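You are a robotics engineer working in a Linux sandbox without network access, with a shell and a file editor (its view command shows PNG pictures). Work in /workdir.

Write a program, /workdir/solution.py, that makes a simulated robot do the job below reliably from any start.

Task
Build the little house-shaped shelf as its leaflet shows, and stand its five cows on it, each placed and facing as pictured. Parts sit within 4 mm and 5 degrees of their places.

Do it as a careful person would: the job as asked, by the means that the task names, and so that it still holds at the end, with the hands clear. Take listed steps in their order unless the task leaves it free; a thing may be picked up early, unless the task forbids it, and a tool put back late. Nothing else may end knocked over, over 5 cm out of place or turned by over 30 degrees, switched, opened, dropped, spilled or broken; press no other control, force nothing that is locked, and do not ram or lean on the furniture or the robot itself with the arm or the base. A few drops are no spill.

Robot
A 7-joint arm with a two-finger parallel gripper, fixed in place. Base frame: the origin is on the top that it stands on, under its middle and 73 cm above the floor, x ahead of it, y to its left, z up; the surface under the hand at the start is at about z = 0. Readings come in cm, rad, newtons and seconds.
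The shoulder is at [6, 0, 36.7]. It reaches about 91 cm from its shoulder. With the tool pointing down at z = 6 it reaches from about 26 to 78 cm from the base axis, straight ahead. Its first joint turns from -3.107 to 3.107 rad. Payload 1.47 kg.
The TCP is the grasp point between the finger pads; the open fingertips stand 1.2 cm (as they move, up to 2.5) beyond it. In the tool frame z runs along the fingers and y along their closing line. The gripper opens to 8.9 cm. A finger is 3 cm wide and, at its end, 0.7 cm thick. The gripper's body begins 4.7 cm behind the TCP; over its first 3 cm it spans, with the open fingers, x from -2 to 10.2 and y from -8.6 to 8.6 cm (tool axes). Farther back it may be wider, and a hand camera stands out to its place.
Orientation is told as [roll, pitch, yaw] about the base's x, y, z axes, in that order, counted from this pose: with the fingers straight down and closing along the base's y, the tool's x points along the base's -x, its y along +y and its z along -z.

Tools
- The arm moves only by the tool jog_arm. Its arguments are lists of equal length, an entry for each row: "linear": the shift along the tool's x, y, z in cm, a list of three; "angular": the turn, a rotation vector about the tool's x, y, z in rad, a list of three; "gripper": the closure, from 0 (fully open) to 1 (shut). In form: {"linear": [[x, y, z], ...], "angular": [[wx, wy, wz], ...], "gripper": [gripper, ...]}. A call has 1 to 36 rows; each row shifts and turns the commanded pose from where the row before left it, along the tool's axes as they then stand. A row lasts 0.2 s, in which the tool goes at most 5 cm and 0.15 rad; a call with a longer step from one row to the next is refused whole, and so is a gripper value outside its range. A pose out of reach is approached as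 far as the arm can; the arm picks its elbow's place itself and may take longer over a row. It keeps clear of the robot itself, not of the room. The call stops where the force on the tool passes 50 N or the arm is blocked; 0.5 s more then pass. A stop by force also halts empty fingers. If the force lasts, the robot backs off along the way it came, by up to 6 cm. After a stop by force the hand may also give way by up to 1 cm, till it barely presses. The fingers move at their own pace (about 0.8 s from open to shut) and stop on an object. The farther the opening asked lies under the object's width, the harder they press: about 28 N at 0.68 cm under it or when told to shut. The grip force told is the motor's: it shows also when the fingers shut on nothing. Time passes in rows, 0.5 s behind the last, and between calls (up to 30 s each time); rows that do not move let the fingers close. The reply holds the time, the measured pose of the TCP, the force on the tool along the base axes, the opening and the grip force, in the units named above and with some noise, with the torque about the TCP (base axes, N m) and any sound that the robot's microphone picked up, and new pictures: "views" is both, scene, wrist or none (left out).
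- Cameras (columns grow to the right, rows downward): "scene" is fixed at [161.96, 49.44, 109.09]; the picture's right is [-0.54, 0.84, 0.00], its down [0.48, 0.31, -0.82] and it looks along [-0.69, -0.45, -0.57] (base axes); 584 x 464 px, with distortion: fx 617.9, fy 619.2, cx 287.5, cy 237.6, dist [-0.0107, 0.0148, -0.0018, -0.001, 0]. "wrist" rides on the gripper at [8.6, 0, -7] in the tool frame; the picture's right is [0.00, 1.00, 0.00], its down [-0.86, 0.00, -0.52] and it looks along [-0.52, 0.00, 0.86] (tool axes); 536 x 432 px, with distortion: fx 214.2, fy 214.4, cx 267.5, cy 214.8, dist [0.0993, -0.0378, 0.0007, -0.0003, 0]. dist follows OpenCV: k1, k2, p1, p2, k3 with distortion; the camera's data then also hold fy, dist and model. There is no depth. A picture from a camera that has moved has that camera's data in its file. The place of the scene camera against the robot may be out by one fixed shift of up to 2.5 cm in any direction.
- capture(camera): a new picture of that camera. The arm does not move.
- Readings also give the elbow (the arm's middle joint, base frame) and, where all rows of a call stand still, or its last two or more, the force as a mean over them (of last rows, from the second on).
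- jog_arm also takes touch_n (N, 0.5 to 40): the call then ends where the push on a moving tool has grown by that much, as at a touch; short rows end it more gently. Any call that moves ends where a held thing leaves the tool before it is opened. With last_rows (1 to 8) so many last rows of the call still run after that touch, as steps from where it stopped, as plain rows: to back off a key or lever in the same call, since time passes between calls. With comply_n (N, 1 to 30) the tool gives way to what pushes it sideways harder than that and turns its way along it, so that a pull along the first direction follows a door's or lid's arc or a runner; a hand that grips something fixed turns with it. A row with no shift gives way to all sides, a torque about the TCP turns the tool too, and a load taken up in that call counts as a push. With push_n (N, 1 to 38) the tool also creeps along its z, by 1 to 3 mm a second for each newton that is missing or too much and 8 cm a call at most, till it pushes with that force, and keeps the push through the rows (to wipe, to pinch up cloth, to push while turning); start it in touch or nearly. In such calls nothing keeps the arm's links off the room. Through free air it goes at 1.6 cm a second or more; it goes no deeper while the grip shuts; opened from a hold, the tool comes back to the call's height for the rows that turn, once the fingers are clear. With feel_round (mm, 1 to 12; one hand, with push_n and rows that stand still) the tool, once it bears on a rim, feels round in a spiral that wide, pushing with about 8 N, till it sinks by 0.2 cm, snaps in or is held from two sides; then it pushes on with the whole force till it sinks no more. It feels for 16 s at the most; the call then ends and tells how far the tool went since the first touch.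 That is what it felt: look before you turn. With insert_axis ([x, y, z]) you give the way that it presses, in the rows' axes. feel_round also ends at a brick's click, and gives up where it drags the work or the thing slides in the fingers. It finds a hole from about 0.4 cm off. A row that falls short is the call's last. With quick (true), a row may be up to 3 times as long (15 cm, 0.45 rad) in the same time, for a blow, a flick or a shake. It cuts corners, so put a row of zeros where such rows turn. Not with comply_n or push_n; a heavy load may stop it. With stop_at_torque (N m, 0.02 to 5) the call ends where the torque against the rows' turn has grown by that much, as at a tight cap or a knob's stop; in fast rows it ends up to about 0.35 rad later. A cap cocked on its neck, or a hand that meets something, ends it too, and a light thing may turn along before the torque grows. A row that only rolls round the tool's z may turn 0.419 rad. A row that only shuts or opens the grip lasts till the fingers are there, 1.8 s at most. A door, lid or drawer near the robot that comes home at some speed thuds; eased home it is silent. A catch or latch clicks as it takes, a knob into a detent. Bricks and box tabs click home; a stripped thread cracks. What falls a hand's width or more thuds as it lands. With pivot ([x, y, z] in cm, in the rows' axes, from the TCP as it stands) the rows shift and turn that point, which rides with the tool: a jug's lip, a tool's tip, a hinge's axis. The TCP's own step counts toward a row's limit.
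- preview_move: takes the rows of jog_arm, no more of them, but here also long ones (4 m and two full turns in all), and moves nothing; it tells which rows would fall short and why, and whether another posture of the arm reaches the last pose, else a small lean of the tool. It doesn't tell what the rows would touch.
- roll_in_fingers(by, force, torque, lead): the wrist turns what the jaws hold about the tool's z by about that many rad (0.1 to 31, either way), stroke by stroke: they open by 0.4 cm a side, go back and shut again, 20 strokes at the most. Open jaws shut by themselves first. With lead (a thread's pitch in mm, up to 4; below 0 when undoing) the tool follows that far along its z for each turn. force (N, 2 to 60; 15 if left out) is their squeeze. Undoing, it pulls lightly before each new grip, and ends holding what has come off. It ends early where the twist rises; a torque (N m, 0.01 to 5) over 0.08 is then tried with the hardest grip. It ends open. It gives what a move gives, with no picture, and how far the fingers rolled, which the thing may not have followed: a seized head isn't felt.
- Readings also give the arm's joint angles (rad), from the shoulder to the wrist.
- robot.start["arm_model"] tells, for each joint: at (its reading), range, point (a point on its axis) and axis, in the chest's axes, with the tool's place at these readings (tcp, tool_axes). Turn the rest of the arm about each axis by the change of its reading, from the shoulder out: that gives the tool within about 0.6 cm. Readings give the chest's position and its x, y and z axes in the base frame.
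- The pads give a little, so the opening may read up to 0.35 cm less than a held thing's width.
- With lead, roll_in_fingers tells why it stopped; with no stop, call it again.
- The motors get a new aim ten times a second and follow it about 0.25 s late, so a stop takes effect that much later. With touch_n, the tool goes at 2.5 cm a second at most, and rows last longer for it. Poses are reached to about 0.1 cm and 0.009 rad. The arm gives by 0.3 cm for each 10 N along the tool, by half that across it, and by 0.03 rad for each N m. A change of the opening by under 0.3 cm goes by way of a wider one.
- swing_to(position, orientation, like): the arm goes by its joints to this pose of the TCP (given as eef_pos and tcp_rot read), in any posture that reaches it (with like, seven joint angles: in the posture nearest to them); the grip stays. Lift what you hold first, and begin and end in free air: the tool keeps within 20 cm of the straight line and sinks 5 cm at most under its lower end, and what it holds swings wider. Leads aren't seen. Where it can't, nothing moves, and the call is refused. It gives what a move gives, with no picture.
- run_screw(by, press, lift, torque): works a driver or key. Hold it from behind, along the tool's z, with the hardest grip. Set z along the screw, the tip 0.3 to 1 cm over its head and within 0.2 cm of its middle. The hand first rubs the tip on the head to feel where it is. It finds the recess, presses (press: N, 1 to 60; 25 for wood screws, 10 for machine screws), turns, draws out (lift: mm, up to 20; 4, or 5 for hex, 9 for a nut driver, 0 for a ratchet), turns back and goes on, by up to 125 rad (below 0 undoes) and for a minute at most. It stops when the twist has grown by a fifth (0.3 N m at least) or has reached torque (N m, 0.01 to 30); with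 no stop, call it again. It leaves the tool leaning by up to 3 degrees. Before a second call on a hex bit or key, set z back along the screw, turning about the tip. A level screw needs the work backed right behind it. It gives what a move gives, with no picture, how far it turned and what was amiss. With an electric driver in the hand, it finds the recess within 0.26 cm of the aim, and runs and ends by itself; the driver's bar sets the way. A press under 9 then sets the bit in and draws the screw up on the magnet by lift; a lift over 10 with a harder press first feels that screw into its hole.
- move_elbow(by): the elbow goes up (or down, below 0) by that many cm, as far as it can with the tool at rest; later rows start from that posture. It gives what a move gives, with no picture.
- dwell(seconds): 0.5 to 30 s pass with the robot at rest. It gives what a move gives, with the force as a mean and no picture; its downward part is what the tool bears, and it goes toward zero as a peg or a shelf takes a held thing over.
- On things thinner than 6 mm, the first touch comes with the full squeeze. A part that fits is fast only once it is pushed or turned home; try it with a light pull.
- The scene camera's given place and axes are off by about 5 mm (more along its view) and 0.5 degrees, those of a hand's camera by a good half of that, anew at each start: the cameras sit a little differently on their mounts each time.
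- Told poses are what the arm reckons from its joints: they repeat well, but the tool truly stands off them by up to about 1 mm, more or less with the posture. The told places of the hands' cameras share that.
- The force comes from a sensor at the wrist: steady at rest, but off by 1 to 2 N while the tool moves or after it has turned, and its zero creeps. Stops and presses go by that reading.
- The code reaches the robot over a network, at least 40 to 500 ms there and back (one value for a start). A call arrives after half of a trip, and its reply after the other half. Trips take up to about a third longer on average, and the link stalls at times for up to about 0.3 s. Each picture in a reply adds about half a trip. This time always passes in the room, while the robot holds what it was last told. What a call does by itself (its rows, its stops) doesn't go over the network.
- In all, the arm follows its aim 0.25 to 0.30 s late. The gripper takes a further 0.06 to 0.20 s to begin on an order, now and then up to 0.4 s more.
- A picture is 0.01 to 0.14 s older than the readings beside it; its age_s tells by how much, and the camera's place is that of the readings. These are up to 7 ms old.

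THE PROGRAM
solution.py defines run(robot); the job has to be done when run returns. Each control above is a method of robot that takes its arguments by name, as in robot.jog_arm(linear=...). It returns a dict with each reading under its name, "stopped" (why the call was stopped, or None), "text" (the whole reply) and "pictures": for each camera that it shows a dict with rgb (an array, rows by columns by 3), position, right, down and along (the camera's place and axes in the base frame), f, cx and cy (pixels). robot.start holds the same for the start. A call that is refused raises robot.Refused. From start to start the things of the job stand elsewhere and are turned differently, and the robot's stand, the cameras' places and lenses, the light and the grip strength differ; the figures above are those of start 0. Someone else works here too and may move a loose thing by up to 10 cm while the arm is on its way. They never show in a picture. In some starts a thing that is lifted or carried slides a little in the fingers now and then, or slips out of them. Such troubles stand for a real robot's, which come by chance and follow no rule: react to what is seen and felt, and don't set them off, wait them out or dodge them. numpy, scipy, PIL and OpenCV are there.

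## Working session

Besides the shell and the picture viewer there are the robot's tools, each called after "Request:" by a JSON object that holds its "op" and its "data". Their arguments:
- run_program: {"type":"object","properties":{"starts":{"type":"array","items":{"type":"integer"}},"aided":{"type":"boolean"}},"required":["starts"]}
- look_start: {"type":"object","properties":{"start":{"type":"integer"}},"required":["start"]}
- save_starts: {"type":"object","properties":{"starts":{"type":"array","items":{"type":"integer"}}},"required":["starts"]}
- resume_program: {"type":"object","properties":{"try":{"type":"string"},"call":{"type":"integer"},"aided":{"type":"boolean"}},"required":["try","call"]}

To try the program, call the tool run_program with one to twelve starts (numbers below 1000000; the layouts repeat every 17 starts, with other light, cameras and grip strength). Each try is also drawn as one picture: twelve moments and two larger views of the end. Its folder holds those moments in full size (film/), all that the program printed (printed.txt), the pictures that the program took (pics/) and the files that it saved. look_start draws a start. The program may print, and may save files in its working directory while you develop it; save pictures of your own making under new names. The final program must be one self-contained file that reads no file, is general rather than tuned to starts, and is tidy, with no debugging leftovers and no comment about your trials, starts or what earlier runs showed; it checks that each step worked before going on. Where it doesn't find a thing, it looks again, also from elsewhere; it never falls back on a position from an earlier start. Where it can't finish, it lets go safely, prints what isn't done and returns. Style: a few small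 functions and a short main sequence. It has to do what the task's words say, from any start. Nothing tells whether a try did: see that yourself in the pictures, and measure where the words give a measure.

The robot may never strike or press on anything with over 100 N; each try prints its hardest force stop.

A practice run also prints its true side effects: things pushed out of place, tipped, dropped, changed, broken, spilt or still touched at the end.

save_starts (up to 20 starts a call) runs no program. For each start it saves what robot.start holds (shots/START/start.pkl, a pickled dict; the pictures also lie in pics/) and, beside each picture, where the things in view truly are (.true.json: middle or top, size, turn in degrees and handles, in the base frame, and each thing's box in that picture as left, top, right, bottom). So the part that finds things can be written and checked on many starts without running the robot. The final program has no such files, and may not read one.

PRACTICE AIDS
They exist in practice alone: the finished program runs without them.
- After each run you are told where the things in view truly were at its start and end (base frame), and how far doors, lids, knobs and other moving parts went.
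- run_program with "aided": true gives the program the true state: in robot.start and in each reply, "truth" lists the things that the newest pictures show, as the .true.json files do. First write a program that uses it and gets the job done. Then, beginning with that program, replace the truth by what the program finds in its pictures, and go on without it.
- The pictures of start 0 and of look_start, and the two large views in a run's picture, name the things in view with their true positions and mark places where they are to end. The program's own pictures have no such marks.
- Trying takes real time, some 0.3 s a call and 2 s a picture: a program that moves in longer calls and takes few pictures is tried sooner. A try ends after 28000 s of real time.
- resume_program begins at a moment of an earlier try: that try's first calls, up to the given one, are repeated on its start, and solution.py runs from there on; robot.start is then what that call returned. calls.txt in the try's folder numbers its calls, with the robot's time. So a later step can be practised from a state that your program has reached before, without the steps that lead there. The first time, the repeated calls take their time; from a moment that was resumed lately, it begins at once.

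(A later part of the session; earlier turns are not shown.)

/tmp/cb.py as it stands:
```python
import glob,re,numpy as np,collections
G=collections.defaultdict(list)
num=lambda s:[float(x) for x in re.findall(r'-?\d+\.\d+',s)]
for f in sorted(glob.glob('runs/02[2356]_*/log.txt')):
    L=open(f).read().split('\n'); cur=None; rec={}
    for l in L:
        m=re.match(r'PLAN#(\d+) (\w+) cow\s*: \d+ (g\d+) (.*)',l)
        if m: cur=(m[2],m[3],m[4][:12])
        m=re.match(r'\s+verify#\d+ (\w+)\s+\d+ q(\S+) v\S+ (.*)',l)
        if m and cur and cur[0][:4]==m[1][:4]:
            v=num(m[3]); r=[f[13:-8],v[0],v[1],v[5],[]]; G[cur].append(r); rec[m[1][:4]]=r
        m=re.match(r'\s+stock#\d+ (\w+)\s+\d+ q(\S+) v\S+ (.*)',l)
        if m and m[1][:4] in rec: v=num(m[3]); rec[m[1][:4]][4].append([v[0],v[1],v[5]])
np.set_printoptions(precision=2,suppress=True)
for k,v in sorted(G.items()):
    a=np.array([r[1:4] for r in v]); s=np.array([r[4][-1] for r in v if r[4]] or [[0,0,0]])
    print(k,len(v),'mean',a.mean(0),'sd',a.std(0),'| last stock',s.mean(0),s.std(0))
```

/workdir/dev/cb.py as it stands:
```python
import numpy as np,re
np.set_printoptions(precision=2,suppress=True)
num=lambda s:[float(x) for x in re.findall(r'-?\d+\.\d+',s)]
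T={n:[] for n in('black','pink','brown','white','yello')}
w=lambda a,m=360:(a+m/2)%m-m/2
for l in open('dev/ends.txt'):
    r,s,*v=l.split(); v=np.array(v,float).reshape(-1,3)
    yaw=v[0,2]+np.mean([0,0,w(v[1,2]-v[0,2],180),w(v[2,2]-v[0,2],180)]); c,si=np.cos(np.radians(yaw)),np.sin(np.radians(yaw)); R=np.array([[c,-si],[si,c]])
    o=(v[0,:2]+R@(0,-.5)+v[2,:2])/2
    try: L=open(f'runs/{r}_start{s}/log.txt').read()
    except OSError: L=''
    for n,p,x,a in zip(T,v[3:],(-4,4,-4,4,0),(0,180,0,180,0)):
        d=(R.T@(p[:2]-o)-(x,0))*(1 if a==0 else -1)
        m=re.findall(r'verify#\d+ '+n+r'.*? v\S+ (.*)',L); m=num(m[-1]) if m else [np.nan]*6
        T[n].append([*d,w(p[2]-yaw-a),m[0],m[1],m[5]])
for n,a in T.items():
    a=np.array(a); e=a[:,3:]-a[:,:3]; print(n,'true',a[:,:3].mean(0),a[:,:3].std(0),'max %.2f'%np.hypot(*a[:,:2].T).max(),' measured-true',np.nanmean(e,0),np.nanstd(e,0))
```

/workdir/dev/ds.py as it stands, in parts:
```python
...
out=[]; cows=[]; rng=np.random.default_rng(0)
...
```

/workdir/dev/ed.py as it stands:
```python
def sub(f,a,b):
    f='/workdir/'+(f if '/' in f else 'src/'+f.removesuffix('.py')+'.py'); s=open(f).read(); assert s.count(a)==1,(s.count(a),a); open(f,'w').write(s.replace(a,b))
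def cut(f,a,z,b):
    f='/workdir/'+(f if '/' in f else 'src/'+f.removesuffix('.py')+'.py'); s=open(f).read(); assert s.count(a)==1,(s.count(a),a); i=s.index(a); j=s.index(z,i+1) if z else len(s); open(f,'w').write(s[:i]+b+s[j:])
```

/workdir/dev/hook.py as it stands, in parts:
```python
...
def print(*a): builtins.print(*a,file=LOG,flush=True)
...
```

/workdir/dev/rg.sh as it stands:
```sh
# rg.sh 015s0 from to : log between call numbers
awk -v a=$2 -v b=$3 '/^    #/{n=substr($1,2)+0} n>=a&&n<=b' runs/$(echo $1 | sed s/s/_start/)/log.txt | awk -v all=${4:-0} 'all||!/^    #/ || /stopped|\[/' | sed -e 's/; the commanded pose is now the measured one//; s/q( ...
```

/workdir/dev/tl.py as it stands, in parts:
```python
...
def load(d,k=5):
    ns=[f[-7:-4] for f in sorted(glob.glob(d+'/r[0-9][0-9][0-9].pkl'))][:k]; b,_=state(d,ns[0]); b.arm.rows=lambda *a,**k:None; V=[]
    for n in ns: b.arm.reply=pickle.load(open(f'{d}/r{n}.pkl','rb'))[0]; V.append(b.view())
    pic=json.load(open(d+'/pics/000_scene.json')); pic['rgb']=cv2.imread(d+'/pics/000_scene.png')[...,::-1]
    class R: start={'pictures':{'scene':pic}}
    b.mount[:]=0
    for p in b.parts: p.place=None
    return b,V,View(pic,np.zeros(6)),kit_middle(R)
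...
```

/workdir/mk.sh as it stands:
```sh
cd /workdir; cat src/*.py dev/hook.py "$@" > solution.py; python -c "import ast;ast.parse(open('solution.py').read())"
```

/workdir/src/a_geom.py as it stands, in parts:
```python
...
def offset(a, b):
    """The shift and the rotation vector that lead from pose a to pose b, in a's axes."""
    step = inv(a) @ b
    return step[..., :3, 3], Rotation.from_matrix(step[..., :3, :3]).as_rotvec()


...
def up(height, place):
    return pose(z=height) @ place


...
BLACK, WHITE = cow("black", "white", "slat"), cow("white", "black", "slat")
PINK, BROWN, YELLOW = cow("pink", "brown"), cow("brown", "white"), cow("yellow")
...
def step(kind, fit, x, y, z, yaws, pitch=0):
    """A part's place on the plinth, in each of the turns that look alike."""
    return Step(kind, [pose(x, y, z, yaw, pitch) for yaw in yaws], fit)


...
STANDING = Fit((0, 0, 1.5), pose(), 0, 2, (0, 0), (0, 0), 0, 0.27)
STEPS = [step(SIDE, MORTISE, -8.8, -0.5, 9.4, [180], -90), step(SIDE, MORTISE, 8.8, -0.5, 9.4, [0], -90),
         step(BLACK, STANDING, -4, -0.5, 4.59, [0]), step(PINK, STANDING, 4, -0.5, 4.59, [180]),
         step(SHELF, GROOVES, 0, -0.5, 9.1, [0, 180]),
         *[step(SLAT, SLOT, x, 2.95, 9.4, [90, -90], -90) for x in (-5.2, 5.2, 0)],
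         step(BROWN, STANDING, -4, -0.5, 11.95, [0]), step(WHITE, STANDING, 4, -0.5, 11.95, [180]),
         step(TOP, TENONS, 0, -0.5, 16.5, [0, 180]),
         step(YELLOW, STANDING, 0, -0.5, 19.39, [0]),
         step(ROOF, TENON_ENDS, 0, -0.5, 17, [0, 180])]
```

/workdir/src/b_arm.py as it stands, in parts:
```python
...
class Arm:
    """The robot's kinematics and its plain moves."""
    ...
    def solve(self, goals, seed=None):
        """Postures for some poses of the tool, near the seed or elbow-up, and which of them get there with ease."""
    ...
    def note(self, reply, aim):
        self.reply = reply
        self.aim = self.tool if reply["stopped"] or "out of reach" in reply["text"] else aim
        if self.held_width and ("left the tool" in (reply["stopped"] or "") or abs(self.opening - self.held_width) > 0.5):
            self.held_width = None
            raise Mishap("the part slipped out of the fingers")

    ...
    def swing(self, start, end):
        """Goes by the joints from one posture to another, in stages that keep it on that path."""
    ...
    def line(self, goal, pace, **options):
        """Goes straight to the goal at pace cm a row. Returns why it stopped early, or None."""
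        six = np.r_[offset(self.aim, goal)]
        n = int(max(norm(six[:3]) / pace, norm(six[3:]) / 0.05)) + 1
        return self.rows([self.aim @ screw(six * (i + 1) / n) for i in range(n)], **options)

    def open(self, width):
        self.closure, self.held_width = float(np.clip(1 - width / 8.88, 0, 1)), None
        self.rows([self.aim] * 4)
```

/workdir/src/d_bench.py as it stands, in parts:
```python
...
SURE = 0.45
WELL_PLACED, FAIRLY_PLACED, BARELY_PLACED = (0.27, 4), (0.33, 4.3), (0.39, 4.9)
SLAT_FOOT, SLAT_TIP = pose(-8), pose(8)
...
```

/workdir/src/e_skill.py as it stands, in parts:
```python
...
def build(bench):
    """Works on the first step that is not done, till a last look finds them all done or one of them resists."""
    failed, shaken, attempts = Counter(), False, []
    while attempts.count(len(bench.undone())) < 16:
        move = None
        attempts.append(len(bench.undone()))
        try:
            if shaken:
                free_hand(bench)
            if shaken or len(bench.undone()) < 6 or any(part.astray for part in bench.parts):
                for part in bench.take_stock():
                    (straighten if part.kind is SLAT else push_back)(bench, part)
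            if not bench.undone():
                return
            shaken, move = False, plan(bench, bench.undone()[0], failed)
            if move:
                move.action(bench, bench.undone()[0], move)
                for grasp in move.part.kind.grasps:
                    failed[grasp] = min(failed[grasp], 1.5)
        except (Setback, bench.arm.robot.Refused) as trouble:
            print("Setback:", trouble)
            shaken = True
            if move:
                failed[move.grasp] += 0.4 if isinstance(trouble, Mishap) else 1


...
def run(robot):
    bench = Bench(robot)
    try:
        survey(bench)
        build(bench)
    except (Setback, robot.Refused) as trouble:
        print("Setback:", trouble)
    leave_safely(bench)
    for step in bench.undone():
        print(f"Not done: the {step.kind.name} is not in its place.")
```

```bash
cd /workdir && sed -i 's/\*(1 if a==0 else -1)//' dev/cb.py && python dev/cb.py; ls shots | head -30; ls runs | grep -i look | head; python - <<'E'
import json,glob
f=sorted(glob.glob('shots/0/pics/*.true.json'))[0]; t=json.load(open(f)); print(type(t), [x for x in (t if isinstance(t,list) else t.get('things',t)) if 'black' in str(x)][:1])
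E
```

```text
black true [0.04 0.01 1.12] [0.09 0.09 1.29] max 0.27  measured-true [-0.05 -0.06 -0.48] [0.04 0.05 0.57]
pink true [-0.04 -0.05  0.99] [0.08 0.09 1.39] max 0.24  measured-true [ 0.05 -0.02 -1.12] [0.04 0.04 0.43]
brown true [0.02 0.03 0.4 ] [0.1  0.13 0.87] max 0.34  measured-true [-0.03 -0.07 -0.25] [0.06 0.04 0.71]
white true [-0.06  0.05 -0.01] [0.09 0.11 1.22] max 0.26  measured-true [ 0.   -0.09 -0.99] [0.04 0.04 0.41]
yello true [0.06 0.09 0.03] [0.06 0.07 0.47] max 0.25  measured-true [-0.07 -0.07  0.15] [0.04 0.04 0.44]
0
1
10
100012
11
12
13
14
15
16
17
18
2
29
3
32
4
49
5
555555
6
7
8
9
<class 'dict'> [{'name': 'little black cow', 'centre': [51.0, -39.6, 2.4], 'size': [5.3, 2.9, 4.8], 'yaw': -162.0, 'tilt': 0, 'foot_top_z': [0.0, 4.8], 'box': [240, 250, 251, 272]}]
```

```bash
cd /workdir/dev && grep -l Traceback ../runs/02[2-6]_*/log.txt; cat > p.py <<'E'
from ed import *
sub('a_geom','step(BLACK, STANDING, -4, -0.5, 4.59, [0]), step(PINK, STANDING, 4, -0.5, 4.59, [180])','step(BLACK, STANDING, -4.05, -0.55, 4.59, [-1]), step(PINK, STANDING, 4.05, -0.5, 4.59, [179])')
sub('a_geom','step(BROWN, STANDING, -4, -0.5, 11.95, [0]), step(WHITE, STANDING, 4, -0.5, 11.95, [180])','step(BROWN, STANDING, -4.03, -0.55, 11.95, [0]), step(WHITE, STANDING, 4.03, -0.55, 11.95, [179.5])')
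sub('a_geom','step(YELLOW, STANDING, 0, -0.5, 19.39, [0])','step(YELLOW, STANDING, -0.05, -0.57, 19.39, [0])')
sub('d_bench','= (0.27, 4), (0.33, 4.3), (0.39, 4.9)','= (0.27, 3.7), (0.32, 4.2), (0.37, 4.7)')
sub('e_skill','        except (Setback, bench.arm.robot.Refused) as trouble:','        except (Setback, ValueError, bench.arm.robot.Refused) as trouble:')
sub('e_skill','''    except (Setback, robot.Refused) as trouble:
        print("Setback:", trouble)''','''    except Exception as trouble:
        print("Giving up:", trouble)''')
E
python p.py; cd ..; cat src/*.py > /tmp/final.py; python -m pyflakes /tmp/final.py 2>&1 | head; awk 'length>150{print FILENAME":"FNR": "length}' src/*.py; python - <<'E'
import ast,re
s=open('/tmp/final.py').read(); t=ast.parse(s)
names=[n.name for n in ast.walk(t) if isinstance(n,(ast.FunctionDef,ast.ClassDef))]+[x.id for n in t.body if isinstance(n,ast.Assign) for y in n.targets for x in ast.walk(y) if isinstance(x,ast.Name)]+[a.asname or a.name for n in t.body if isinstance(n,(ast.Import,ast.ImportFrom)) for a in n.names]
print('unused',[n for n in names if len(re.findall(r'\b'+n+r'\b',s))<2])
print('long',[(n.name,n.end_lineno-n.lineno) for n in ast.walk(t) if isinstance(n,ast.FunctionDef) and n.end_lineno-n.lineno>22])
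E
sh dev/rg.sh 026s143 664 690 1 | cut -c1-200
```

```text
python3.13: No module named pyflakes
src/a_geom.py:212: 151
src/a_geom.py:213: 162
src/a_geom.py:255: 152
src/c_vis.py:208: 157
unused ['run']
long [('refine', 30), ('fetching_move', 26), ('build', 23), ('solve', 24)]
#664 jog 1 V t1528 (21.35 -32.98 25.39) F(-1.2 .9 .9) w 6.12 .1   
stock#664 side  3 q0.96 v0.27 (-.03 .02 .00)(-.1 .0 .2)
stock#664 side  4 q0.94 v0.27 (.03 .00 -.00)(-.1 .1 -.5)
stock#664 top b 5 q0.92 v0.58 (-.03 .03 .04)(-.4 -.1 .1)
stock#664 shelf 6 q0.88 v0.10 (.00 .09 .01)(.1 .0 -.2)
stock#664 slat 7 q0.91 v0.11 (.03 -.06 -.04)(.4 .2 .0)
stock#664 slat 8 q0.89 v0.11 (.04 -.00 -.07)(.0 .3 .0)
stock#664 slat 9 q0.83 v0.13 (.04 -.01 -.07)(.1 .3 -.0)
stock#664 pink  11 q0.91 v0.48 (-.06 -.09 .02)(.2 -.2 -.5)
stock#664 brown 12 q0.89 v0.61 (-.01 -.00 .03)(.3 .2 -1.5)
stock#664 white 13 q0.93 v0.60 (-.04 .01 .04)(.3 -.4 2.4)
stock#664 black 14 q0.88 v0.49 (.10 -.11 -.08)(-.3 -.2 1.0)
PLAN#664 yellow cow : 10 g13 park(13 -27 2)
#665 jog 4  t1534 (21.35 -32.98 25.38) F(-1.5 .9 1.2) w 3.2 .1   
#666 swi 0  t1536 (31.02 -20.73 23.91) F(-.9 2.1 -1.2) w 3.2 .0   
#667 swi 0  t1538 (33.27 -7.61 22.74) F(-.1 2.8 -1.3) w 3.2 .1   
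#668 swi 0  t1541 (30.05 2.77 22.06) F(-.4 2.0 -.3) w 3.2 .1   
#669 swi 0  t1543 (24.11 8.81 21.91) F(-1.1 -.1 1.4) w 3.2 .1   
#670 jog 19  t1547 (24.22 8.78 9.01) F(-1.6 .2 1.4) w 3.2 .1   
#671 jog 1 V t1548 (24.20 8.77 9.02) F(-1.2 .0 1.4) w 3.2 .0   
check#671 yellow q0.90 v1.00 c0.00 (.06 -.11 .00)(.0 -.0 .4)
check#671 yellow q0.90 v1.00 c0.00 (.06 -.11 .00)(.0 -.0 .4)
find#671 yellow True  q0.91 v1.00 (-.11 -.05 .00)(-.0 -.0 .2) 
#672 jog 1  t1550 (24.08 8.76 9.01) F(-.9 .2 1.1) w 3.2 .1   
#673 jog 14 touch=6 t1554 (24.11 8.73 3.56) F(-.2 -.1 .2) w 3.2 .1   
#674 jog 4  t1556 (24.10 8.73 3.57) F(-.1 -.1 .2) w 2.04 27.7   
#675 jog 6  t1558 (24.07 8.72 6.51) F(-.4 .4 -.4) w 2.04 27.6   
#676 jog 18  t1562 (24.08 -3.30 6.44) F(-.1 .6 -.3) w 2.04 28.3   
#677 jog 22  t1567 (24.03 -3.31 21.45) F(.1 .4 -.5) w 2.04 27.9   
REFUSED#677 swing_to it found no way there; nothing moved (.1 -.4 -.8 2.7 .0 1.3 -2.8)
#678 jog 30  t1574 (23.55 -7.21 22.57) F(.1 .3 -1.8) w 2.04 28.2   
REFUSED#678 swing_to it found no way there; nothing moved (-.9 -.4 -.4 2.7 .4 1.2 -2.6)
#679 jog 30  t1582 (21.94 -16.47 22.75) F(.7 .9 -2.1) w 2.04 28.0   
REFUSED#679 swing_to it found no way there; nothing moved (-1.9 -.3 .0 2.8 .8 1.1 -2.4)
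#680 jog 30  t1584 (20.71 -18.98 22.73) F(.6 1.2 -2.0) w 2.04 27.9   ['out of reach, approached as far as the arm can: row 8 (row 8: joint 1, 2 at its end (1 is at the sh
#681 jog 29  t1585 (20.70 -19.15 22.66) F(.1 1.1 -2.6) w 2.04 28.3   ['out of reach, approached as far as the arm can: row 1 (row 1: joint 1, 2 at its end (1 is at the sh
Setback: the arm falls short
#682 jog 4  t1587 (20.72 -19.12 22.65) F(.4 .9 -2.3) w 2.04 27.9   
#683 jog 1  t1588 (20.72 -19.12 22.65) F(.8 .8 -2.6) w 2.04 28.0   
REFUSED#683 swing_to it found no way there; nothing moved (-1.8 .4 .1 2.5 .7 .9 -2.9)
#684 jog 30  t1591 (21.18 -22.22 23.94) F(.6 1.3 -2.2) w 2.04 27.9   ['out of reach, approached as far as the arm can: row 7 (row 7: joint 1, 2 at its end (1 is at the sh
#685 jog 29  t1592 (21.05 -22.36 23.70) F(.6 1.3 -2.1) w 2.04 27.8   ['out of reach, approached as far as the arm can: row 1 (row 1: joint 1, 2 at its end (1 is at the sh
Setback: the arm falls short
#686 jog 4  t1593 (21.05 -22.35 23.71) F(.7 1.3 -1.9) w 2.04 28.0   
#687 jog 1  t1594 (21.05 -22.35 23.71) F(.4 1.2 -1.9) w 2.04 27.5   
REFUSED#687 swing_to it found no way there; nothing moved (-1.6 .5 .0 2.3 .4 1.0 -2.9)
#688 jog 30  t1602 (11.81 -28.44 7.42) F(1.1 .6 -1.7) w 2.04 28.1   
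#689 jog 16 touch=5 t1606 (11.79 -28.45 3.58) F(-.5 .6 .2) w 2.04 27.5  st 16 
#690 jog 4  t1608 (11.79 -28.45 3.57) F(-.4 .1 -.3) w 2.44 .0   
```

```bash
cd /workdir && grep -c REFUSED runs/02[1-6]_*/log.txt | grep -v ":0"; grep -E "#6(7[5-9]|8[0-9]) " runs/026_start143/log.txt | grep -o "#6.. jog\|q(.*)" | cut -c1-50 | paste - - | head -20; python - <<'E'
import pickle
s=pickle.load(open('shots/0/start.pkl','rb'))['arm_model']; print(s['range']); print(s['point'])
E
grep -h REFUSED runs/02[1-6]_*/log.txt | cut -c1-120 | head -30
```

```text
runs/021_start53/log.txt:3
runs/021_start61/log.txt:1
runs/021_start62/log.txt:2
runs/021_start64/log.txt:7
runs/021_start75/log.txt:1
runs/021_start82/log.txt:4
runs/022_start85/log.txt:1
runs/022_start86/log.txt:1
runs/022_start87/log.txt:2
runs/022_start96/log.txt:6
runs/022_start99/log.txt:4
runs/023_start101/log.txt:1
runs/023_start109/log.txt:7
runs/023_start84/log.txt:2
runs/023_start98/log.txt:3
runs/025_start120/log.txt:1
runs/025_start124/log.txt:1
runs/025_start132/log.txt:3
runs/026_start136/log.txt:1
runs/026_start138/log.txt:1
runs/026_start140/log.txt:1
runs/026_start143/log.txt:7
runs/026_start150/log.txt:1
runs/026_start151/log.txt:1
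#675 jog	q(0.1 0.4 0.2 2.6 0.0 0.9 -3.0)
#676 jog	q(-0.4 0.4 0.3 2.6 -0.3 0.9 -3.1)
#677 jog	q(-1.9 0.6 1.9 2.6 -0.5 1.6 -2.8)
#678 jog	q(-2.5 0.8 1.9 2.7 -0.4 1.4 -2.4)
#679 jog	q(-3.1 1.4 1.8 2.7 -0.7 1.4 -1.6)
#680 jog	q(-3.1 2.1 1.7 2.7 -1.0 1.8 -1.1)  ['out of reach,
#681 jog	q(-3.1 2.0 1.7 2.6 -1.0 1.8 -1.1)  ['out of reach,
#682 jog	q(-3.1 2.0 1.7 2.6 -1.0 1.8 -1.1)
#683 jog	q(-3.1 2.0 1.7 2.6 -1.0 1.8 -1.1)
#684 jog	q(-3.1 2.1 1.8 2.6 -1.0 1.7 -1.2)  ['out of reach,
#685 jog	q(-3.1 2.1 1.8 2.6 -1.0 1.8 -1.2)  ['out of reach,
#686 jog	q(-3.1 2.1 1.8 2.6 -1.0 1.8 -1.2)
#687 jog	q(-3.1 2.1 1.8 2.6 -1.0 1.8 -1.2)
#688 jog	q(-3.0 1.7 1.3 2.3 -1.1 1.6 -1.8)
#689 jog	q(-3.0 1.6 1.2 2.2 -1.1 1.5 -1.9)
[[-3.05433, 3.05433], [-2.02458, 2.05949], [-3.05433, 3.05433], [-0.05236, 3.15905], [-3.05433, 3.05433], [-1.65806, 3.10669], [-3.05433, 3.05433]]
[[6.0, 0.0, 0.0], [6.0, 0.0, 0.0], [4.69, 2.03, 29.2], [7.71, -2.23, 29.64], [26.23, -28.47, 15.42], [26.23, -28.47, 15.42], [30.6, -34.68, 5.72]]
  REFUSED#368 swing_to it found no way there; nothing moved (-0.9 -0.9 0.2 2.8 -2.0 0.3 -0.2)
  REFUSED#381 swing_to it found no way there; nothing moved (-1.2 -0.1 0.3 2.0 -0.7 1.0 -0.4)
  REFUSED#424 swing_to it found no way there; nothing moved (1.0 -0.4 -1.1 2.8 2.0 -0.3 -2.3)
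  REFUSED#174 swing_to it found no way there; nothing moved (-0.2 1.2 -0.3 1.0 0.1 1.2 1.8)
  REFUSED#891 swing_to it found no way there; nothing moved (1.6 -0.5 -0.9 2.6 1.8 -0.4 -1.6)
  REFUSED#892 swing_to it found no way there; nothing moved (1.8 -0.7 -1.0 2.8 2.3 -0.8 -2.7)
  REFUSED#191 swing_to it found no way there; nothing moved (-0.7 0.3 0.6 2.1 1.8 0.1 0.4)
  REFUSED#192 swing_to it found no way there; nothing moved (-1.0 0.3 0.9 2.1 2.4 -0.2 1.4)
  REFUSED#193 swing_to it found no way there; nothing moved (-1.2 0.2 1.1 2.2 3.0 -0.5 2.4)
  REFUSED#805 swing_to it found no way there; nothing moved (-0.8 -0.9 0.2 2.6 -0.6 0.3 0.1)
  REFUSED#806 swing_to it found no way there; nothing moved (-0.1 -0.9 -0.0 2.7 0.3 1.1 -1.1)
  REFUSED#810 swing_to it found no way there; nothing moved (-0.7 -0.6 0.3 2.4 -0.5 0.3 -0.4)
  REFUSED#811 swing_to it found no way there; nothing moved (-0.3 -0.5 0.0 2.5 0.4 1.1 -1.3)
  REFUSED#684 swing_to it found no way there; nothing moved (-0.1 -0.3 -1.1 2.9 2.1 -0.2 -0.3)
  REFUSED#385 swing_to it found no way there; nothing moved (-1.7 -0.1 0.5 2.1 0.2 1.7 2.1)
  REFUSED#386 swing_to it found no way there; nothing moved (-1.4 0.1 0.3 2.0 0.3 1.8 1.3)
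  REFUSED#387 swing_to it found no way there; nothing moved (-1.0 0.2 0.0 1.9 0.5 1.8 0.5)
  REFUSED#390 swing_to it found no way there; nothing moved (-1.1 0.5 0.0 1.5 0.4 2.0 0.5)
  REFUSED#749 swing_to it found no way there; nothing moved (0.3 -0.7 -0.9 2.9 2.1 -0.2 -2.8)
  REFUSED#94 swing_to it found no way there; nothing moved (-1.4 -0.6 0.8 2.9 -2.7 -0.1 0.2)
  REFUSED#354 swing_to it found no way there; nothing moved (-0.9 -0.9 0.2 2.8 -2.0 0.3 -0.2)
  REFUSED#367 swing_to it found no way there; nothing moved (-1.2 -0.1 0.3 2.0 -0.7 1.0 -0.4)
  REFUSED#124 swing_to it found no way there; nothing moved (-0.7 -0.4 0.7 2.5 -1.9 -0.3 -1.1)
  REFUSED#229 swing_to it found no way there; nothing moved (-0.8 -0.2 0.9 2.4 0.2 1.1 1.8)
  REFUSED#230 swing_to it found no way there; nothing moved (-0.5 -0.1 0.7 2.4 0.1 1.0 0.6)
  REFUSED#231 swing_to it found no way there; nothing moved (-0.2 -0.1 0.5 2.4 0.1 1.0 -0.6)
  REFUSED#232 swing_to it found no way there; nothing moved (0.0 -0.1 0.3 2.4 0.1 1.0 -1.8)
  REFUSED#233 swing_to it found no way there; nothing moved (0.3 -0.0 0.1 2.4 0.1 1.0 -3.0)
  REFUSED#305 swing_to it found no way there; nothing moved (-1.8 -0.1 0.6 2.1 0.2 1.7 2.1)
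  REFUSED#306 swing_to it found no way there; nothing moved (-1.4 0.1 0.3 2.0 0.3 1.8 1.3)
```

```bash
cd /workdir && cat > /tmp/q3.py <<'E'
import glob,re,numpy as np
for f in sorted(glob.glob('runs/02[1-6]_*/log.txt')):
    prev=None; out=[]; inb=False; ref=False
    for l in open(f):
        if 'REFUSED' in l: ref=True
        m=re.match(r'\s+#(\d+) (\w+) (\d+).* q\((.*?)\)',l)
        if not m: continue
        q=np.array(m[4].split(),float); bad=abs(q[2])>1.35 or q[1]>1.6
        if bad and not inb: out.append([m[1],m[2]+m[3]+'R'*ref,prev,m[4],0,0])
        if bad: out[-1][4]+=1; out[-1][5]=max(out[-1][5],abs(float(q[1])))
        inb=bad; prev=m[4]; ref=False
    for o in out: print(f[5:-8],*o,sep=' | ')
E
python /tmp/q3.py
```

```text
021_start53 | 361 | jog16 | 0.1 -0.7 -1.1 2.9 -1.5 1.0 2.1 | 0.7 -0.5 -1.8 2.9 -2.0 0.9 2.5 | 5 | 0.7
021_start53 | 372 | jog29 | -1.7 -0.9 1.2 2.7 -2.9 -0.5 -2.1 | -2.3 -0.9 2.1 2.7 -2.3 0.0 -2.3 | 7 | 1.0
021_start57 | 196 | jog22 | 0.5 -0.9 -1.1 2.9 -1.1 0.8 0.9 | 1.3 -0.7 -2.1 2.7 -2.0 0.5 1.5 | 5 | 0.7
021_start61 | 171 | jog14 | -0.5 1.6 -0.2 0.4 -0.5 0.9 0.7 | -0.4 1.7 -0.6 0.4 -0.0 0.8 0.7 | 2 | 1.7
021_start61 | 367 | jog26 | -0.6 -0.2 -0.9 2.5 -0.1 1.4 -3.0 | 0.7 -0.6 -2.3 2.5 -0.5 1.0 -2.6 | 7 | 0.7
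021_start61 | 431 | jog18 | -0.0 -0.3 -0.6 2.7 -0.4 0.1 -0.3 | 1.8 -0.3 -2.3 2.8 0.3 -0.4 -0.9 | 9 | 0.4
021_start64 | 196 | jog6 | -1.3 0.3 1.3 2.2 2.8 -0.5 2.5 | -1.9 0.4 1.8 2.4 2.8 -0.4 2.5 | 1 | 0.4
021_start64 | 815 | jog10 | -2.1 -0.5 1.3 2.0 -2.3 -1.3 1.3 | -2.2 -0.4 1.5 2.2 -2.3 -1.2 1.2 | 10 | 0.5
021_start75 | 114 | jog5 | -0.1 0.2 -1.1 2.3 0.7 1.3 3.0 | 0.5 0.5 -1.7 2.4 0.8 1.4 3.1 | 1 | 0.5
021_start75 | 122 | jog18 | 0.1 0.6 -1.2 2.4 1.1 1.2 2.8 | 0.1 0.4 -1.4 2.2 0.8 1.5 2.8 | 1 | 0.4
021_start82 | 385 | jog36 | -0.5 0.6 -0.7 2.4 0.4 1.0 2.7 | 0.6 0.4 -2.0 2.2 0.2 1.7 2.8 | 21 | 1.1
021_start82 | 563 | jog12 | 0.8 -0.7 -1.1 2.9 -1.4 1.1 2.3 | 1.3 -0.4 -1.7 2.9 -1.7 0.8 2.7 | 6 | 0.7
022_start85 | 398 | jog26 | -0.7 -0.4 -0.5 2.7 -0.1 1.4 -3.0 | 0.9 -0.5 -2.2 2.7 -0.6 0.8 -2.7 | 5 | 0.5
022_start87 | 347 | jog16 | 0.1 -0.7 -1.1 2.9 -1.5 1.0 2.1 | 0.7 -0.5 -1.8 2.9 -2.0 0.9 2.5 | 5 | 0.7
022_start87 | 358 | jog29 | -1.7 -0.9 1.2 2.7 -2.9 -0.5 -2.1 | -2.4 -0.9 2.1 2.7 -2.3 0.0 -2.3 | 7 | 1.0
022_start88 | 584 | jog29 | -0.5 -0.1 -0.9 2.4 0.0 1.6 -3.0 | 0.7 -0.8 -2.3 2.4 -0.6 1.1 -2.6 | 7 | 0.9
022_start91 | 196 | jog22 | -0.0 -0.3 -0.4 2.7 -0.1 0.9 -3.0 | 1.5 -0.7 -2.1 2.6 -1.1 0.7 -2.3 | 8 | 0.7
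022_start92 | 113 | jog5 | -0.1 0.2 -1.1 2.3 0.7 1.3 3.0 | 0.5 0.4 -1.7 2.4 0.8 1.4 3.1 | 1 | 0.4
022_start92 | 123 | jog18 | 0.1 0.7 -1.2 2.4 1.1 1.3 2.8 | 0.1 0.5 -1.4 2.2 0.8 1.5 2.8 | 1 | 0.5
022_start96 | 164 | jog3 | 1.5 0.2 -1.1 2.2 0.5 1.4 3.0 | 1.8 0.2 -1.4 2.2 0.5 1.4 3.0 | 1 | 0.2
022_start96 | 229 | jog18 | 0.8 0.3 -0.6 2.5 0.2 0.7 3.0 | 2.0 0.3 -1.9 2.4 0.3 1.1 2.9 | 28 | 0.5
022_start96 | 463 | jog4 | 1.4 0.2 -1.1 2.1 0.5 1.5 3.0 | 2.0 0.3 -1.7 2.2 0.5 1.5 3.1 | 1 | 0.3
022_start96 | 473 | jog9 | 1.7 0.5 -1.3 2.3 0.8 1.4 2.8 | 1.7 0.4 -1.4 2.2 0.7 1.5 2.8 | 1 | 0.4
022_start99 | 305 | jog36 | -0.4 0.6 -0.8 2.4 0.5 1.0 2.7 | 0.6 0.4 -2.0 2.2 0.2 1.7 2.8 | 21 | 1.1
022_start99 | 416 | jog12 | 0.8 -0.7 -1.1 2.9 -1.4 1.1 2.3 | 1.2 -0.4 -1.7 2.9 -1.7 0.8 2.6 | 6 | 0.7
023_start101 | 454 | jog26 | -0.8 -0.4 -0.6 2.6 -0.2 1.4 -2.9 | 0.7 -0.5 -2.3 2.7 -0.6 0.8 -2.7 | 8 | 0.5
023_start105 | 252 | jog25 | 0.5 0.4 -0.5 2.5 0.2 0.8 2.9 | 1.6 0.8 -1.8 2.3 0.6 1.5 2.4 | 1 | 0.8
023_start105 | 398 | jog29 | -0.5 -0.1 -0.9 2.4 0.0 1.6 -3.0 | 0.5 -1.1 -2.1 2.4 -0.8 1.3 -2.3 | 5 | 1.1
023_start105 | 428 | jog29 | -1.8 0.5 0.3 2.4 -0.1 1.0 -3.0 | -3.0 1.0 1.7 2.4 -0.5 1.8 -2.3 | 1 | 1.0
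023_start109 | 76 | jog36 | 0.7 0.7 -0.8 2.3 0.5 1.2 2.7 | 1.6 0.5 -1.8 2.2 0.2 1.8 2.7 | 12 | 1.1
023_start109 | 122 | jog6 | -0.1 0.2 -1.1 2.2 0.6 1.4 3.0 | 0.5 0.5 -1.8 2.4 0.8 1.5 3.1 | 1 | 0.5
023_start109 | 132 | jog18 | 0.1 0.7 -1.2 2.4 1.1 1.3 2.8 | 0.2 0.5 -1.5 2.2 0.9 1.6 2.8 | 1 | 0.5
023_start109 | 477 | jog19 | -0.9 -0.8 -0.9 2.9 -0.8 1.0 -1.1 | 0.4 -0.2 -2.4 2.9 -1.0 0.2 -1.0 | 6 | 0.5
023_start84 | 212 | jog36 | -0.7 1.5 0.3 0.7 0.4 0.2 -0.8 | -0.7 1.7 0.3 0.5 0.3 0.2 -0.8 | 1 | 1.7
023_start84 | 436 | jog33 | -0.7 0.5 -0.7 2.5 0.4 0.9 2.8 | 0.5 0.6 -2.1 2.4 0.3 1.7 2.7 | 4 | 0.9
023_start95 | 412 | jog26 | -0.6 -0.2 -0.9 2.5 -0.1 1.4 -3.0 | 0.7 -0.6 -2.3 2.5 -0.6 1.0 -2.6 | 7 | 0.7
023_start98 | 117 | jog6 | -1.3 0.3 1.3 2.2 2.8 -0.5 2.5 | -1.8 0.4 1.8 2.4 2.8 -0.4 2.4 | 1 | 0.4
025_start126 | 118 | jog5 | -0.1 0.2 -1.1 2.3 0.6 1.3 3.0 | 0.5 0.5 -1.7 2.4 0.8 1.4 3.1 | 1 | 0.5
025_start126 | 126 | jog18 | 0.1 0.6 -1.2 2.4 1.1 1.2 2.8 | 0.1 0.4 -1.4 2.2 0.8 1.5 2.8 | 1 | 0.4
025_start132 | 122 | jog30R | -0.7 0.1 0.7 2.3 1.8 -0.1 2.1 | -1.4 0.4 1.4 2.2 2.6 -0.5 2.7 | 3 | 0.4
025_start132 | 131 | jog19 | -0.9 0.3 0.8 2.5 2.6 0.0 2.6 | -1.4 0.3 1.4 2.2 2.6 -0.5 2.7 | 1 | 0.3
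026_start136 | 303 | jog26 | -0.7 -0.4 -0.5 2.7 -0.1 1.4 -3.0 | 1.0 -0.4 -2.2 2.7 -0.6 0.8 -2.7 | 5 | 0.4
026_start136 | 355 | jog26 | -0.7 -0.4 -0.4 2.7 -0.1 1.4 -2.9 | 1.0 -0.4 -2.2 2.7 -0.5 0.8 -2.7 | 8 | 0.5
026_start136 | 637 | jog18 | 0.4 -0.9 -1.0 3.0 1.7 -0.4 -2.4 | 0.7 -1.6 -2.0 3.0 0.7 -1.0 -2.4 | 6 | 1.7
026_start138 | 324 | jog16 | 0.1 -0.7 -1.1 2.9 -1.5 1.0 2.1 | 0.8 -0.5 -1.8 2.9 -2.0 0.9 2.5 | 5 | 0.7
026_start138 | 335 | jog22 | -1.8 -0.6 1.1 2.9 -1.9 0.2 -3.0 | -2.4 -0.8 2.1 2.8 -2.0 0.2 -2.7 | 7 | 0.8
026_start142 | 202 | jog22 | 0.5 -0.8 -1.1 2.9 -1.1 0.8 0.9 | 1.3 -0.7 -2.1 2.7 -2.0 0.5 1.5 | 8 | 0.8
026_start143 | 227 | jog5 | -0.1 0.2 -1.1 2.3 0.7 1.4 3.0 | 0.5 0.4 -1.7 2.4 0.8 1.4 3.1 | 1 | 0.4
026_start143 | 237 | jog18 | 0.1 0.7 -1.2 2.4 1.1 1.3 2.8 | 0.1 0.5 -1.4 2.2 0.8 1.5 2.8 | 1 | 0.5
026_start143 | 677 | jog22 | -0.4 0.4 0.3 2.6 -0.3 0.9 -3.1 | -1.9 0.6 1.9 2.6 -0.5 1.6 -2.8 | 12 | 2.1
026_start143 | 693 | jog8 | -3.0 1.6 1.3 2.3 -1.0 1.6 -1.8 | -3.0 1.5 1.5 2.3 -0.9 1.6 -1.8 | 1 | 1.5
026_start146 | 189 | jog36 | -0.7 1.5 0.1 0.7 -0.3 0.1 -2.9 | -0.7 1.7 0.2 0.4 -0.4 0.2 -3.0 | 3 | 1.7
026_start146 | 359 | jog26 | -0.6 -0.2 -0.9 2.5 -0.1 1.4 -3.0 | 0.6 -0.7 -2.2 2.5 -0.6 1.0 -2.6 | 8 | 0.8
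026_start146 | 422 | jog15 | 0.1 -0.2 -0.8 2.7 -0.6 0.0 -0.1 | 1.8 -0.3 -2.3 2.8 0.3 -0.4 -0.9 | 9 | 0.4
026_start150 | 289 | jog32 | -2.2 -0.2 0.9 2.3 0.1 1.6 3.0 | -3.1 -1.4 1.8 2.3 1.1 1.6 2.2 | 7 | 1.6
026_start150 | 427 | jog12 | 0.8 -0.7 -1.1 2.9 -1.4 1.1 2.3 | 1.3 -0.4 -1.7 2.9 -1.7 0.8 2.6 | 6 | 0.7
```

```bash
cd /workdir && cat > /tmp/el.py <<'E'
def run(robot):
    import builtins; P=builtins.print
    arm=Arm(robot); S=lambda t:P(t,np.round(arm.joints,1),arm.reply['elbow'],np.round(np.r_[offset(arm.aim,arm.tool)],2),arm.reply['stopped'])
    arm.line(up(10,arm.aim),2)
    arm.swing(arm.joints,np.array([-.4,0,.3,2.5,-.3,.9,-3.0])); S('a')
    arm.swing(arm.joints,np.array([-.4,.4,.3,2.6,-.3,.9,-3.04])); S('b')
    arm.line(up(15,arm.aim),.7); S('rise')
    q0=arm.solve([arm.aim],np.array([.5,-.4,-1,2.6,0,1.3,-2.9]))[0][0]; P(q0)
    for q in ([.1,-.4,-.8,2.7,0,1.3,-2.8],[-.9,-.4,-.4,2.7,.4,1.2,-2.6],[-1.9,-.3,0,2.8,.8,1.1,-2.4]):
        arm.swing(q0,np.array(q)); q0=np.array(q); S('stage')
        arm.note(robot.move_elbow(by=30),arm.aim); S('elbow'); P(arm.reply['text'][:160])
E
sh mk.sh /tmp/el.py
```

```text
(no output)
```

Request:
{"op": "run_program", "data": {"starts": [0], "aided": true}}

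```text
start 0: the program ran to its end; ended at 31 s after 14 calls; force stops 0; side effects: none; picture: runs/027_start0/film.png
truly, at the start (base frame, cm): green plinth middle [35.0, -32.1, 1.1], turned -176.0 degrees; grooved side board middle [65.0, -19.9, 1.7], turned 108.0 degrees; grooved side board middle [56.4, -22.6, 1.7], turned 108.0 degrees; pointed back slat middle [16.3, -21.3, 1.3], turned -157.0 degrees; pointed back slat middle [10.1, -23.9, 1.3], turned -157.0 degrees; pointed back slat middle [3.9, -26.5, 1.3], turned -157.0 degrees; sliding shelf board middle [41.1, -13.5, 0.5], turned 135.0 degrees; slotted top board middle [65.2, -46.3, 0.5], turned 46.0 degrees; gable roof middle [7.1, -43.2, 5.6], turned -170.0 degrees; little black cow middle [51.0, -39.6, 2.4], turned -162.0 degrees; little pink cow middle [50.0, -46.3, 2.4], turned 62.0 degrees; little brown cow middle [28.4, -41.9, 2.4], turned 98.0 degrees; little white cow middle [27.0, -16.3, 2.4], turned -102.0 degrees; little yellow cow middle [38.5, -41.6, 2.4], turned 15.0 degrees; cow shelf leaflet middle [32.9, -60.8, 13.3], turned 180.0 degrees; pine batten frame middle [10.0, -23.6, 0.5], turned -157.0 degrees
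truly, at the end (base frame, cm): green plinth middle [35.0, -32.1, 1.1], turned -176.0 degrees; grooved side board middle [65.0, -19.9, 1.7], turned 108.0 degrees; grooved side board middle [56.4, -22.6, 1.7], turned 108.0 degrees; pointed back slat middle [16.3, -21.3, 1.3], turned -157.0 degrees; pointed back slat middle [10.1, -23.9, 1.3], turned -157.0 degrees; pointed back slat middle [3.9, -26.5, 1.3], turned -157.0 degrees; sliding shelf board middle [41.1, -13.5, 0.5], turned 135.0 degrees; slotted top board middle [65.2, -46.3, 0.5], turned 46.0 degrees; gable roof middle [7.1, -43.2, 5.6], turned -170.0 degrees; little black cow middle [51.0, -39.6, 2.4], turned -162.0 degrees; little pink cow middle [50.0, -46.3, 2.4], turned 62.0 degrees; little brown cow middle [28.4, -41.9, 2.4], turned 98.0 degrees; little white cow middle [27.0, -16.3, 2.4], turned -102.0 degrees; little yellow cow middle [38.5, -41.6, 2.4], turned 15.0 degrees; pine batten frame middle [10.0, -23.6, 0.5], turned -157.0 degrees; starred arch middle [-16.0, -31.0, 3.2], turned -90.0 degrees
a [-0.3  0.   0.2  2.5 -0.3  0.9 -3. ] [11.29, -0.49, 66.0] [-0.02 -0.   -0.    0.    0.   -0.  ] None
b [-0.4  0.4  0.3  2.6 -0.3  0.9 -3. ] [21.4, -4.7, 61.82] [ 0.06  0.05 -0.    0.    0.   -0.  ] None
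rise [-1.9  0.5  1.8  2.6 -0.4  1.5 -2.8] [7.01, -13.91, 63.0] [ 0.03 -0.02  0.1  -0.   -0.   -0.  ] None
[ 1.11247318 -0.35778887 -1.15        2.60264466 -0.32590917  1.44824699 -2.95433   ]
stage [ 0.1 -0.4 -0.8  2.7 -0.   1.3 -2.8] [-1.7, -4.5, 65.11] [ 0.03  0.    0.03  0.   -0.    0.  ] None
elbow [-0.1 -0.3 -0.6  2.7  0.1  1.3 -2.9] [-0.2, -2.71, 65.71] [-0.  0.  0.  0. -0. -0.] None
clock: 24.5
eef_pos: [23.18, -7.76, 21.6]
tcp_rot: [0.108, 0.623, -0.881]
wrist_force: [-3.4, 0.9, -1.9]
moment: [0.0, -0.38, -0.23]
width: 8.88
grasp_force: 0.
stage [-0.9 -0.4 -0.4  2.7  0.4  1.2 -2.6] [-0.3, 4.1, 65.5] [-0.02  0.01  0.01 -0.   -0.   -0.  ] None
elbow [-0.9 -0.4 -0.4  2.7  0.4  1.2 -2.6] [-0.41, 4.09, 65.51] [-0.  0.  0.  0. -0.  0.] None
clock: 27.5
eef_pos: [22.24, -19.33, 24.73]
tcp_rot: [0.184, 0.606, -1.944]
wrist_force: [-4.2, 1.6, -2.4]
moment: [-0.11, -0.72, -0.37]
width: 8.88
grasp_force
stage [-1.8 -0.3 -0.1  2.8  0.8  1.1 -2.4] [6.59, 3.48, 66.31] [-0.04  0.01  0.04  0.    0.    0.  ] None
elbow [-1.8 -0.3 -0.1  2.8  0.8  1.1 -2.4] [6.6, 3.61, 66.21] [ 0.  0.  0. -0. -0. -0.] None
clock: 30.7
eef_pos: [10.99, -26.51, 21.26]
tcp_rot: [-0.05, 0.743, 3.081]
wrist_force: [-4.2, 1.7, -2.1]
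moment: [-0.28, -0.76, -0.16]
width: 8.88
grasp_force:
```

```bash
cd /workdir && sh mk.sh; cat runs/027_start0/printed.txt | cut -c1-220
```

```text
a [-0.3  0.   0.2  2.5 -0.3  0.9 -3. ] [11.29, -0.49, 66.0] [-0.02 -0.   -0.    0.    0.   -0.  ] None
b [-0.4  0.4  0.3  2.6 -0.3  0.9 -3. ] [21.4, -4.7, 61.82] [ 0.06  0.05 -0.    0.    0.   -0.  ] None
rise [-1.9  0.5  1.8  2.6 -0.4  1.5 -2.8] [7.01, -13.91, 63.0] [ 0.03 -0.02  0.1  -0.   -0.   -0.  ] None
[ 1.11247318 -0.35778887 -1.15        2.60264466 -0.32590917  1.44824699 -2.95433   ]
stage [ 0.1 -0.4 -0.8  2.7 -0.   1.3 -2.8] [-1.7, -4.5, 65.11] [ 0.03  0.    0.03  0.   -0.    0.  ] None
elbow [-0.1 -0.3 -0.6  2.7  0.1  1.3 -2.9] [-0.2, -2.71, 65.71] [-0.  0.  0.  0. -0. -0.] None
clock: 24.5
eef_pos: [23.18, -7.76, 21.6]
tcp_rot: [0.108, 0.623, -0.881]
wrist_force: [-3.4, 0.9, -1.9]
moment: [0.0, -0.38, -0.23]
width: 8.88
grasp_force: 0.
stage [-0.9 -0.4 -0.4  2.7  0.4  1.2 -2.6] [-0.3, 4.1, 65.5] [-0.02  0.01  0.01 -0.   -0.   -0.  ] None
elbow [-0.9 -0.4 -0.4  2.7  0.4  1.2 -2.6] [-0.41, 4.09, 65.51] [-0.  0.  0.  0. -0.  0.] None
clock: 27.5
eef_pos: [22.24, -19.33, 24.73]
tcp_rot: [0.184, 0.606, -1.944]
wrist_force: [-4.2, 1.6, -2.4]
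moment: [-0.11, -0.72, -0.37]
width: 8.88
grasp_force
stage [-1.8 -0.3 -0.1  2.8  0.8  1.1 -2.4] [6.59, 3.48, 66.31] [-0.04  0.01  0.04  0.    0.    0.  ] None
elbow [-1.8 -0.3 -0.1  2.8  0.8  1.1 -2.4] [6.6, 3.61, 66.21] [ 0.  0.  0. -0. -0. -0.] None
clock: 30.7
eef_pos: [10.99, -26.51, 21.26]
tcp_rot: [-0.05, 0.743, 3.081]
wrist_force: [-4.2, 1.7, -2.1]
moment: [-0.28, -0.76, -0.16]
width: 8.88
grasp_force:
```

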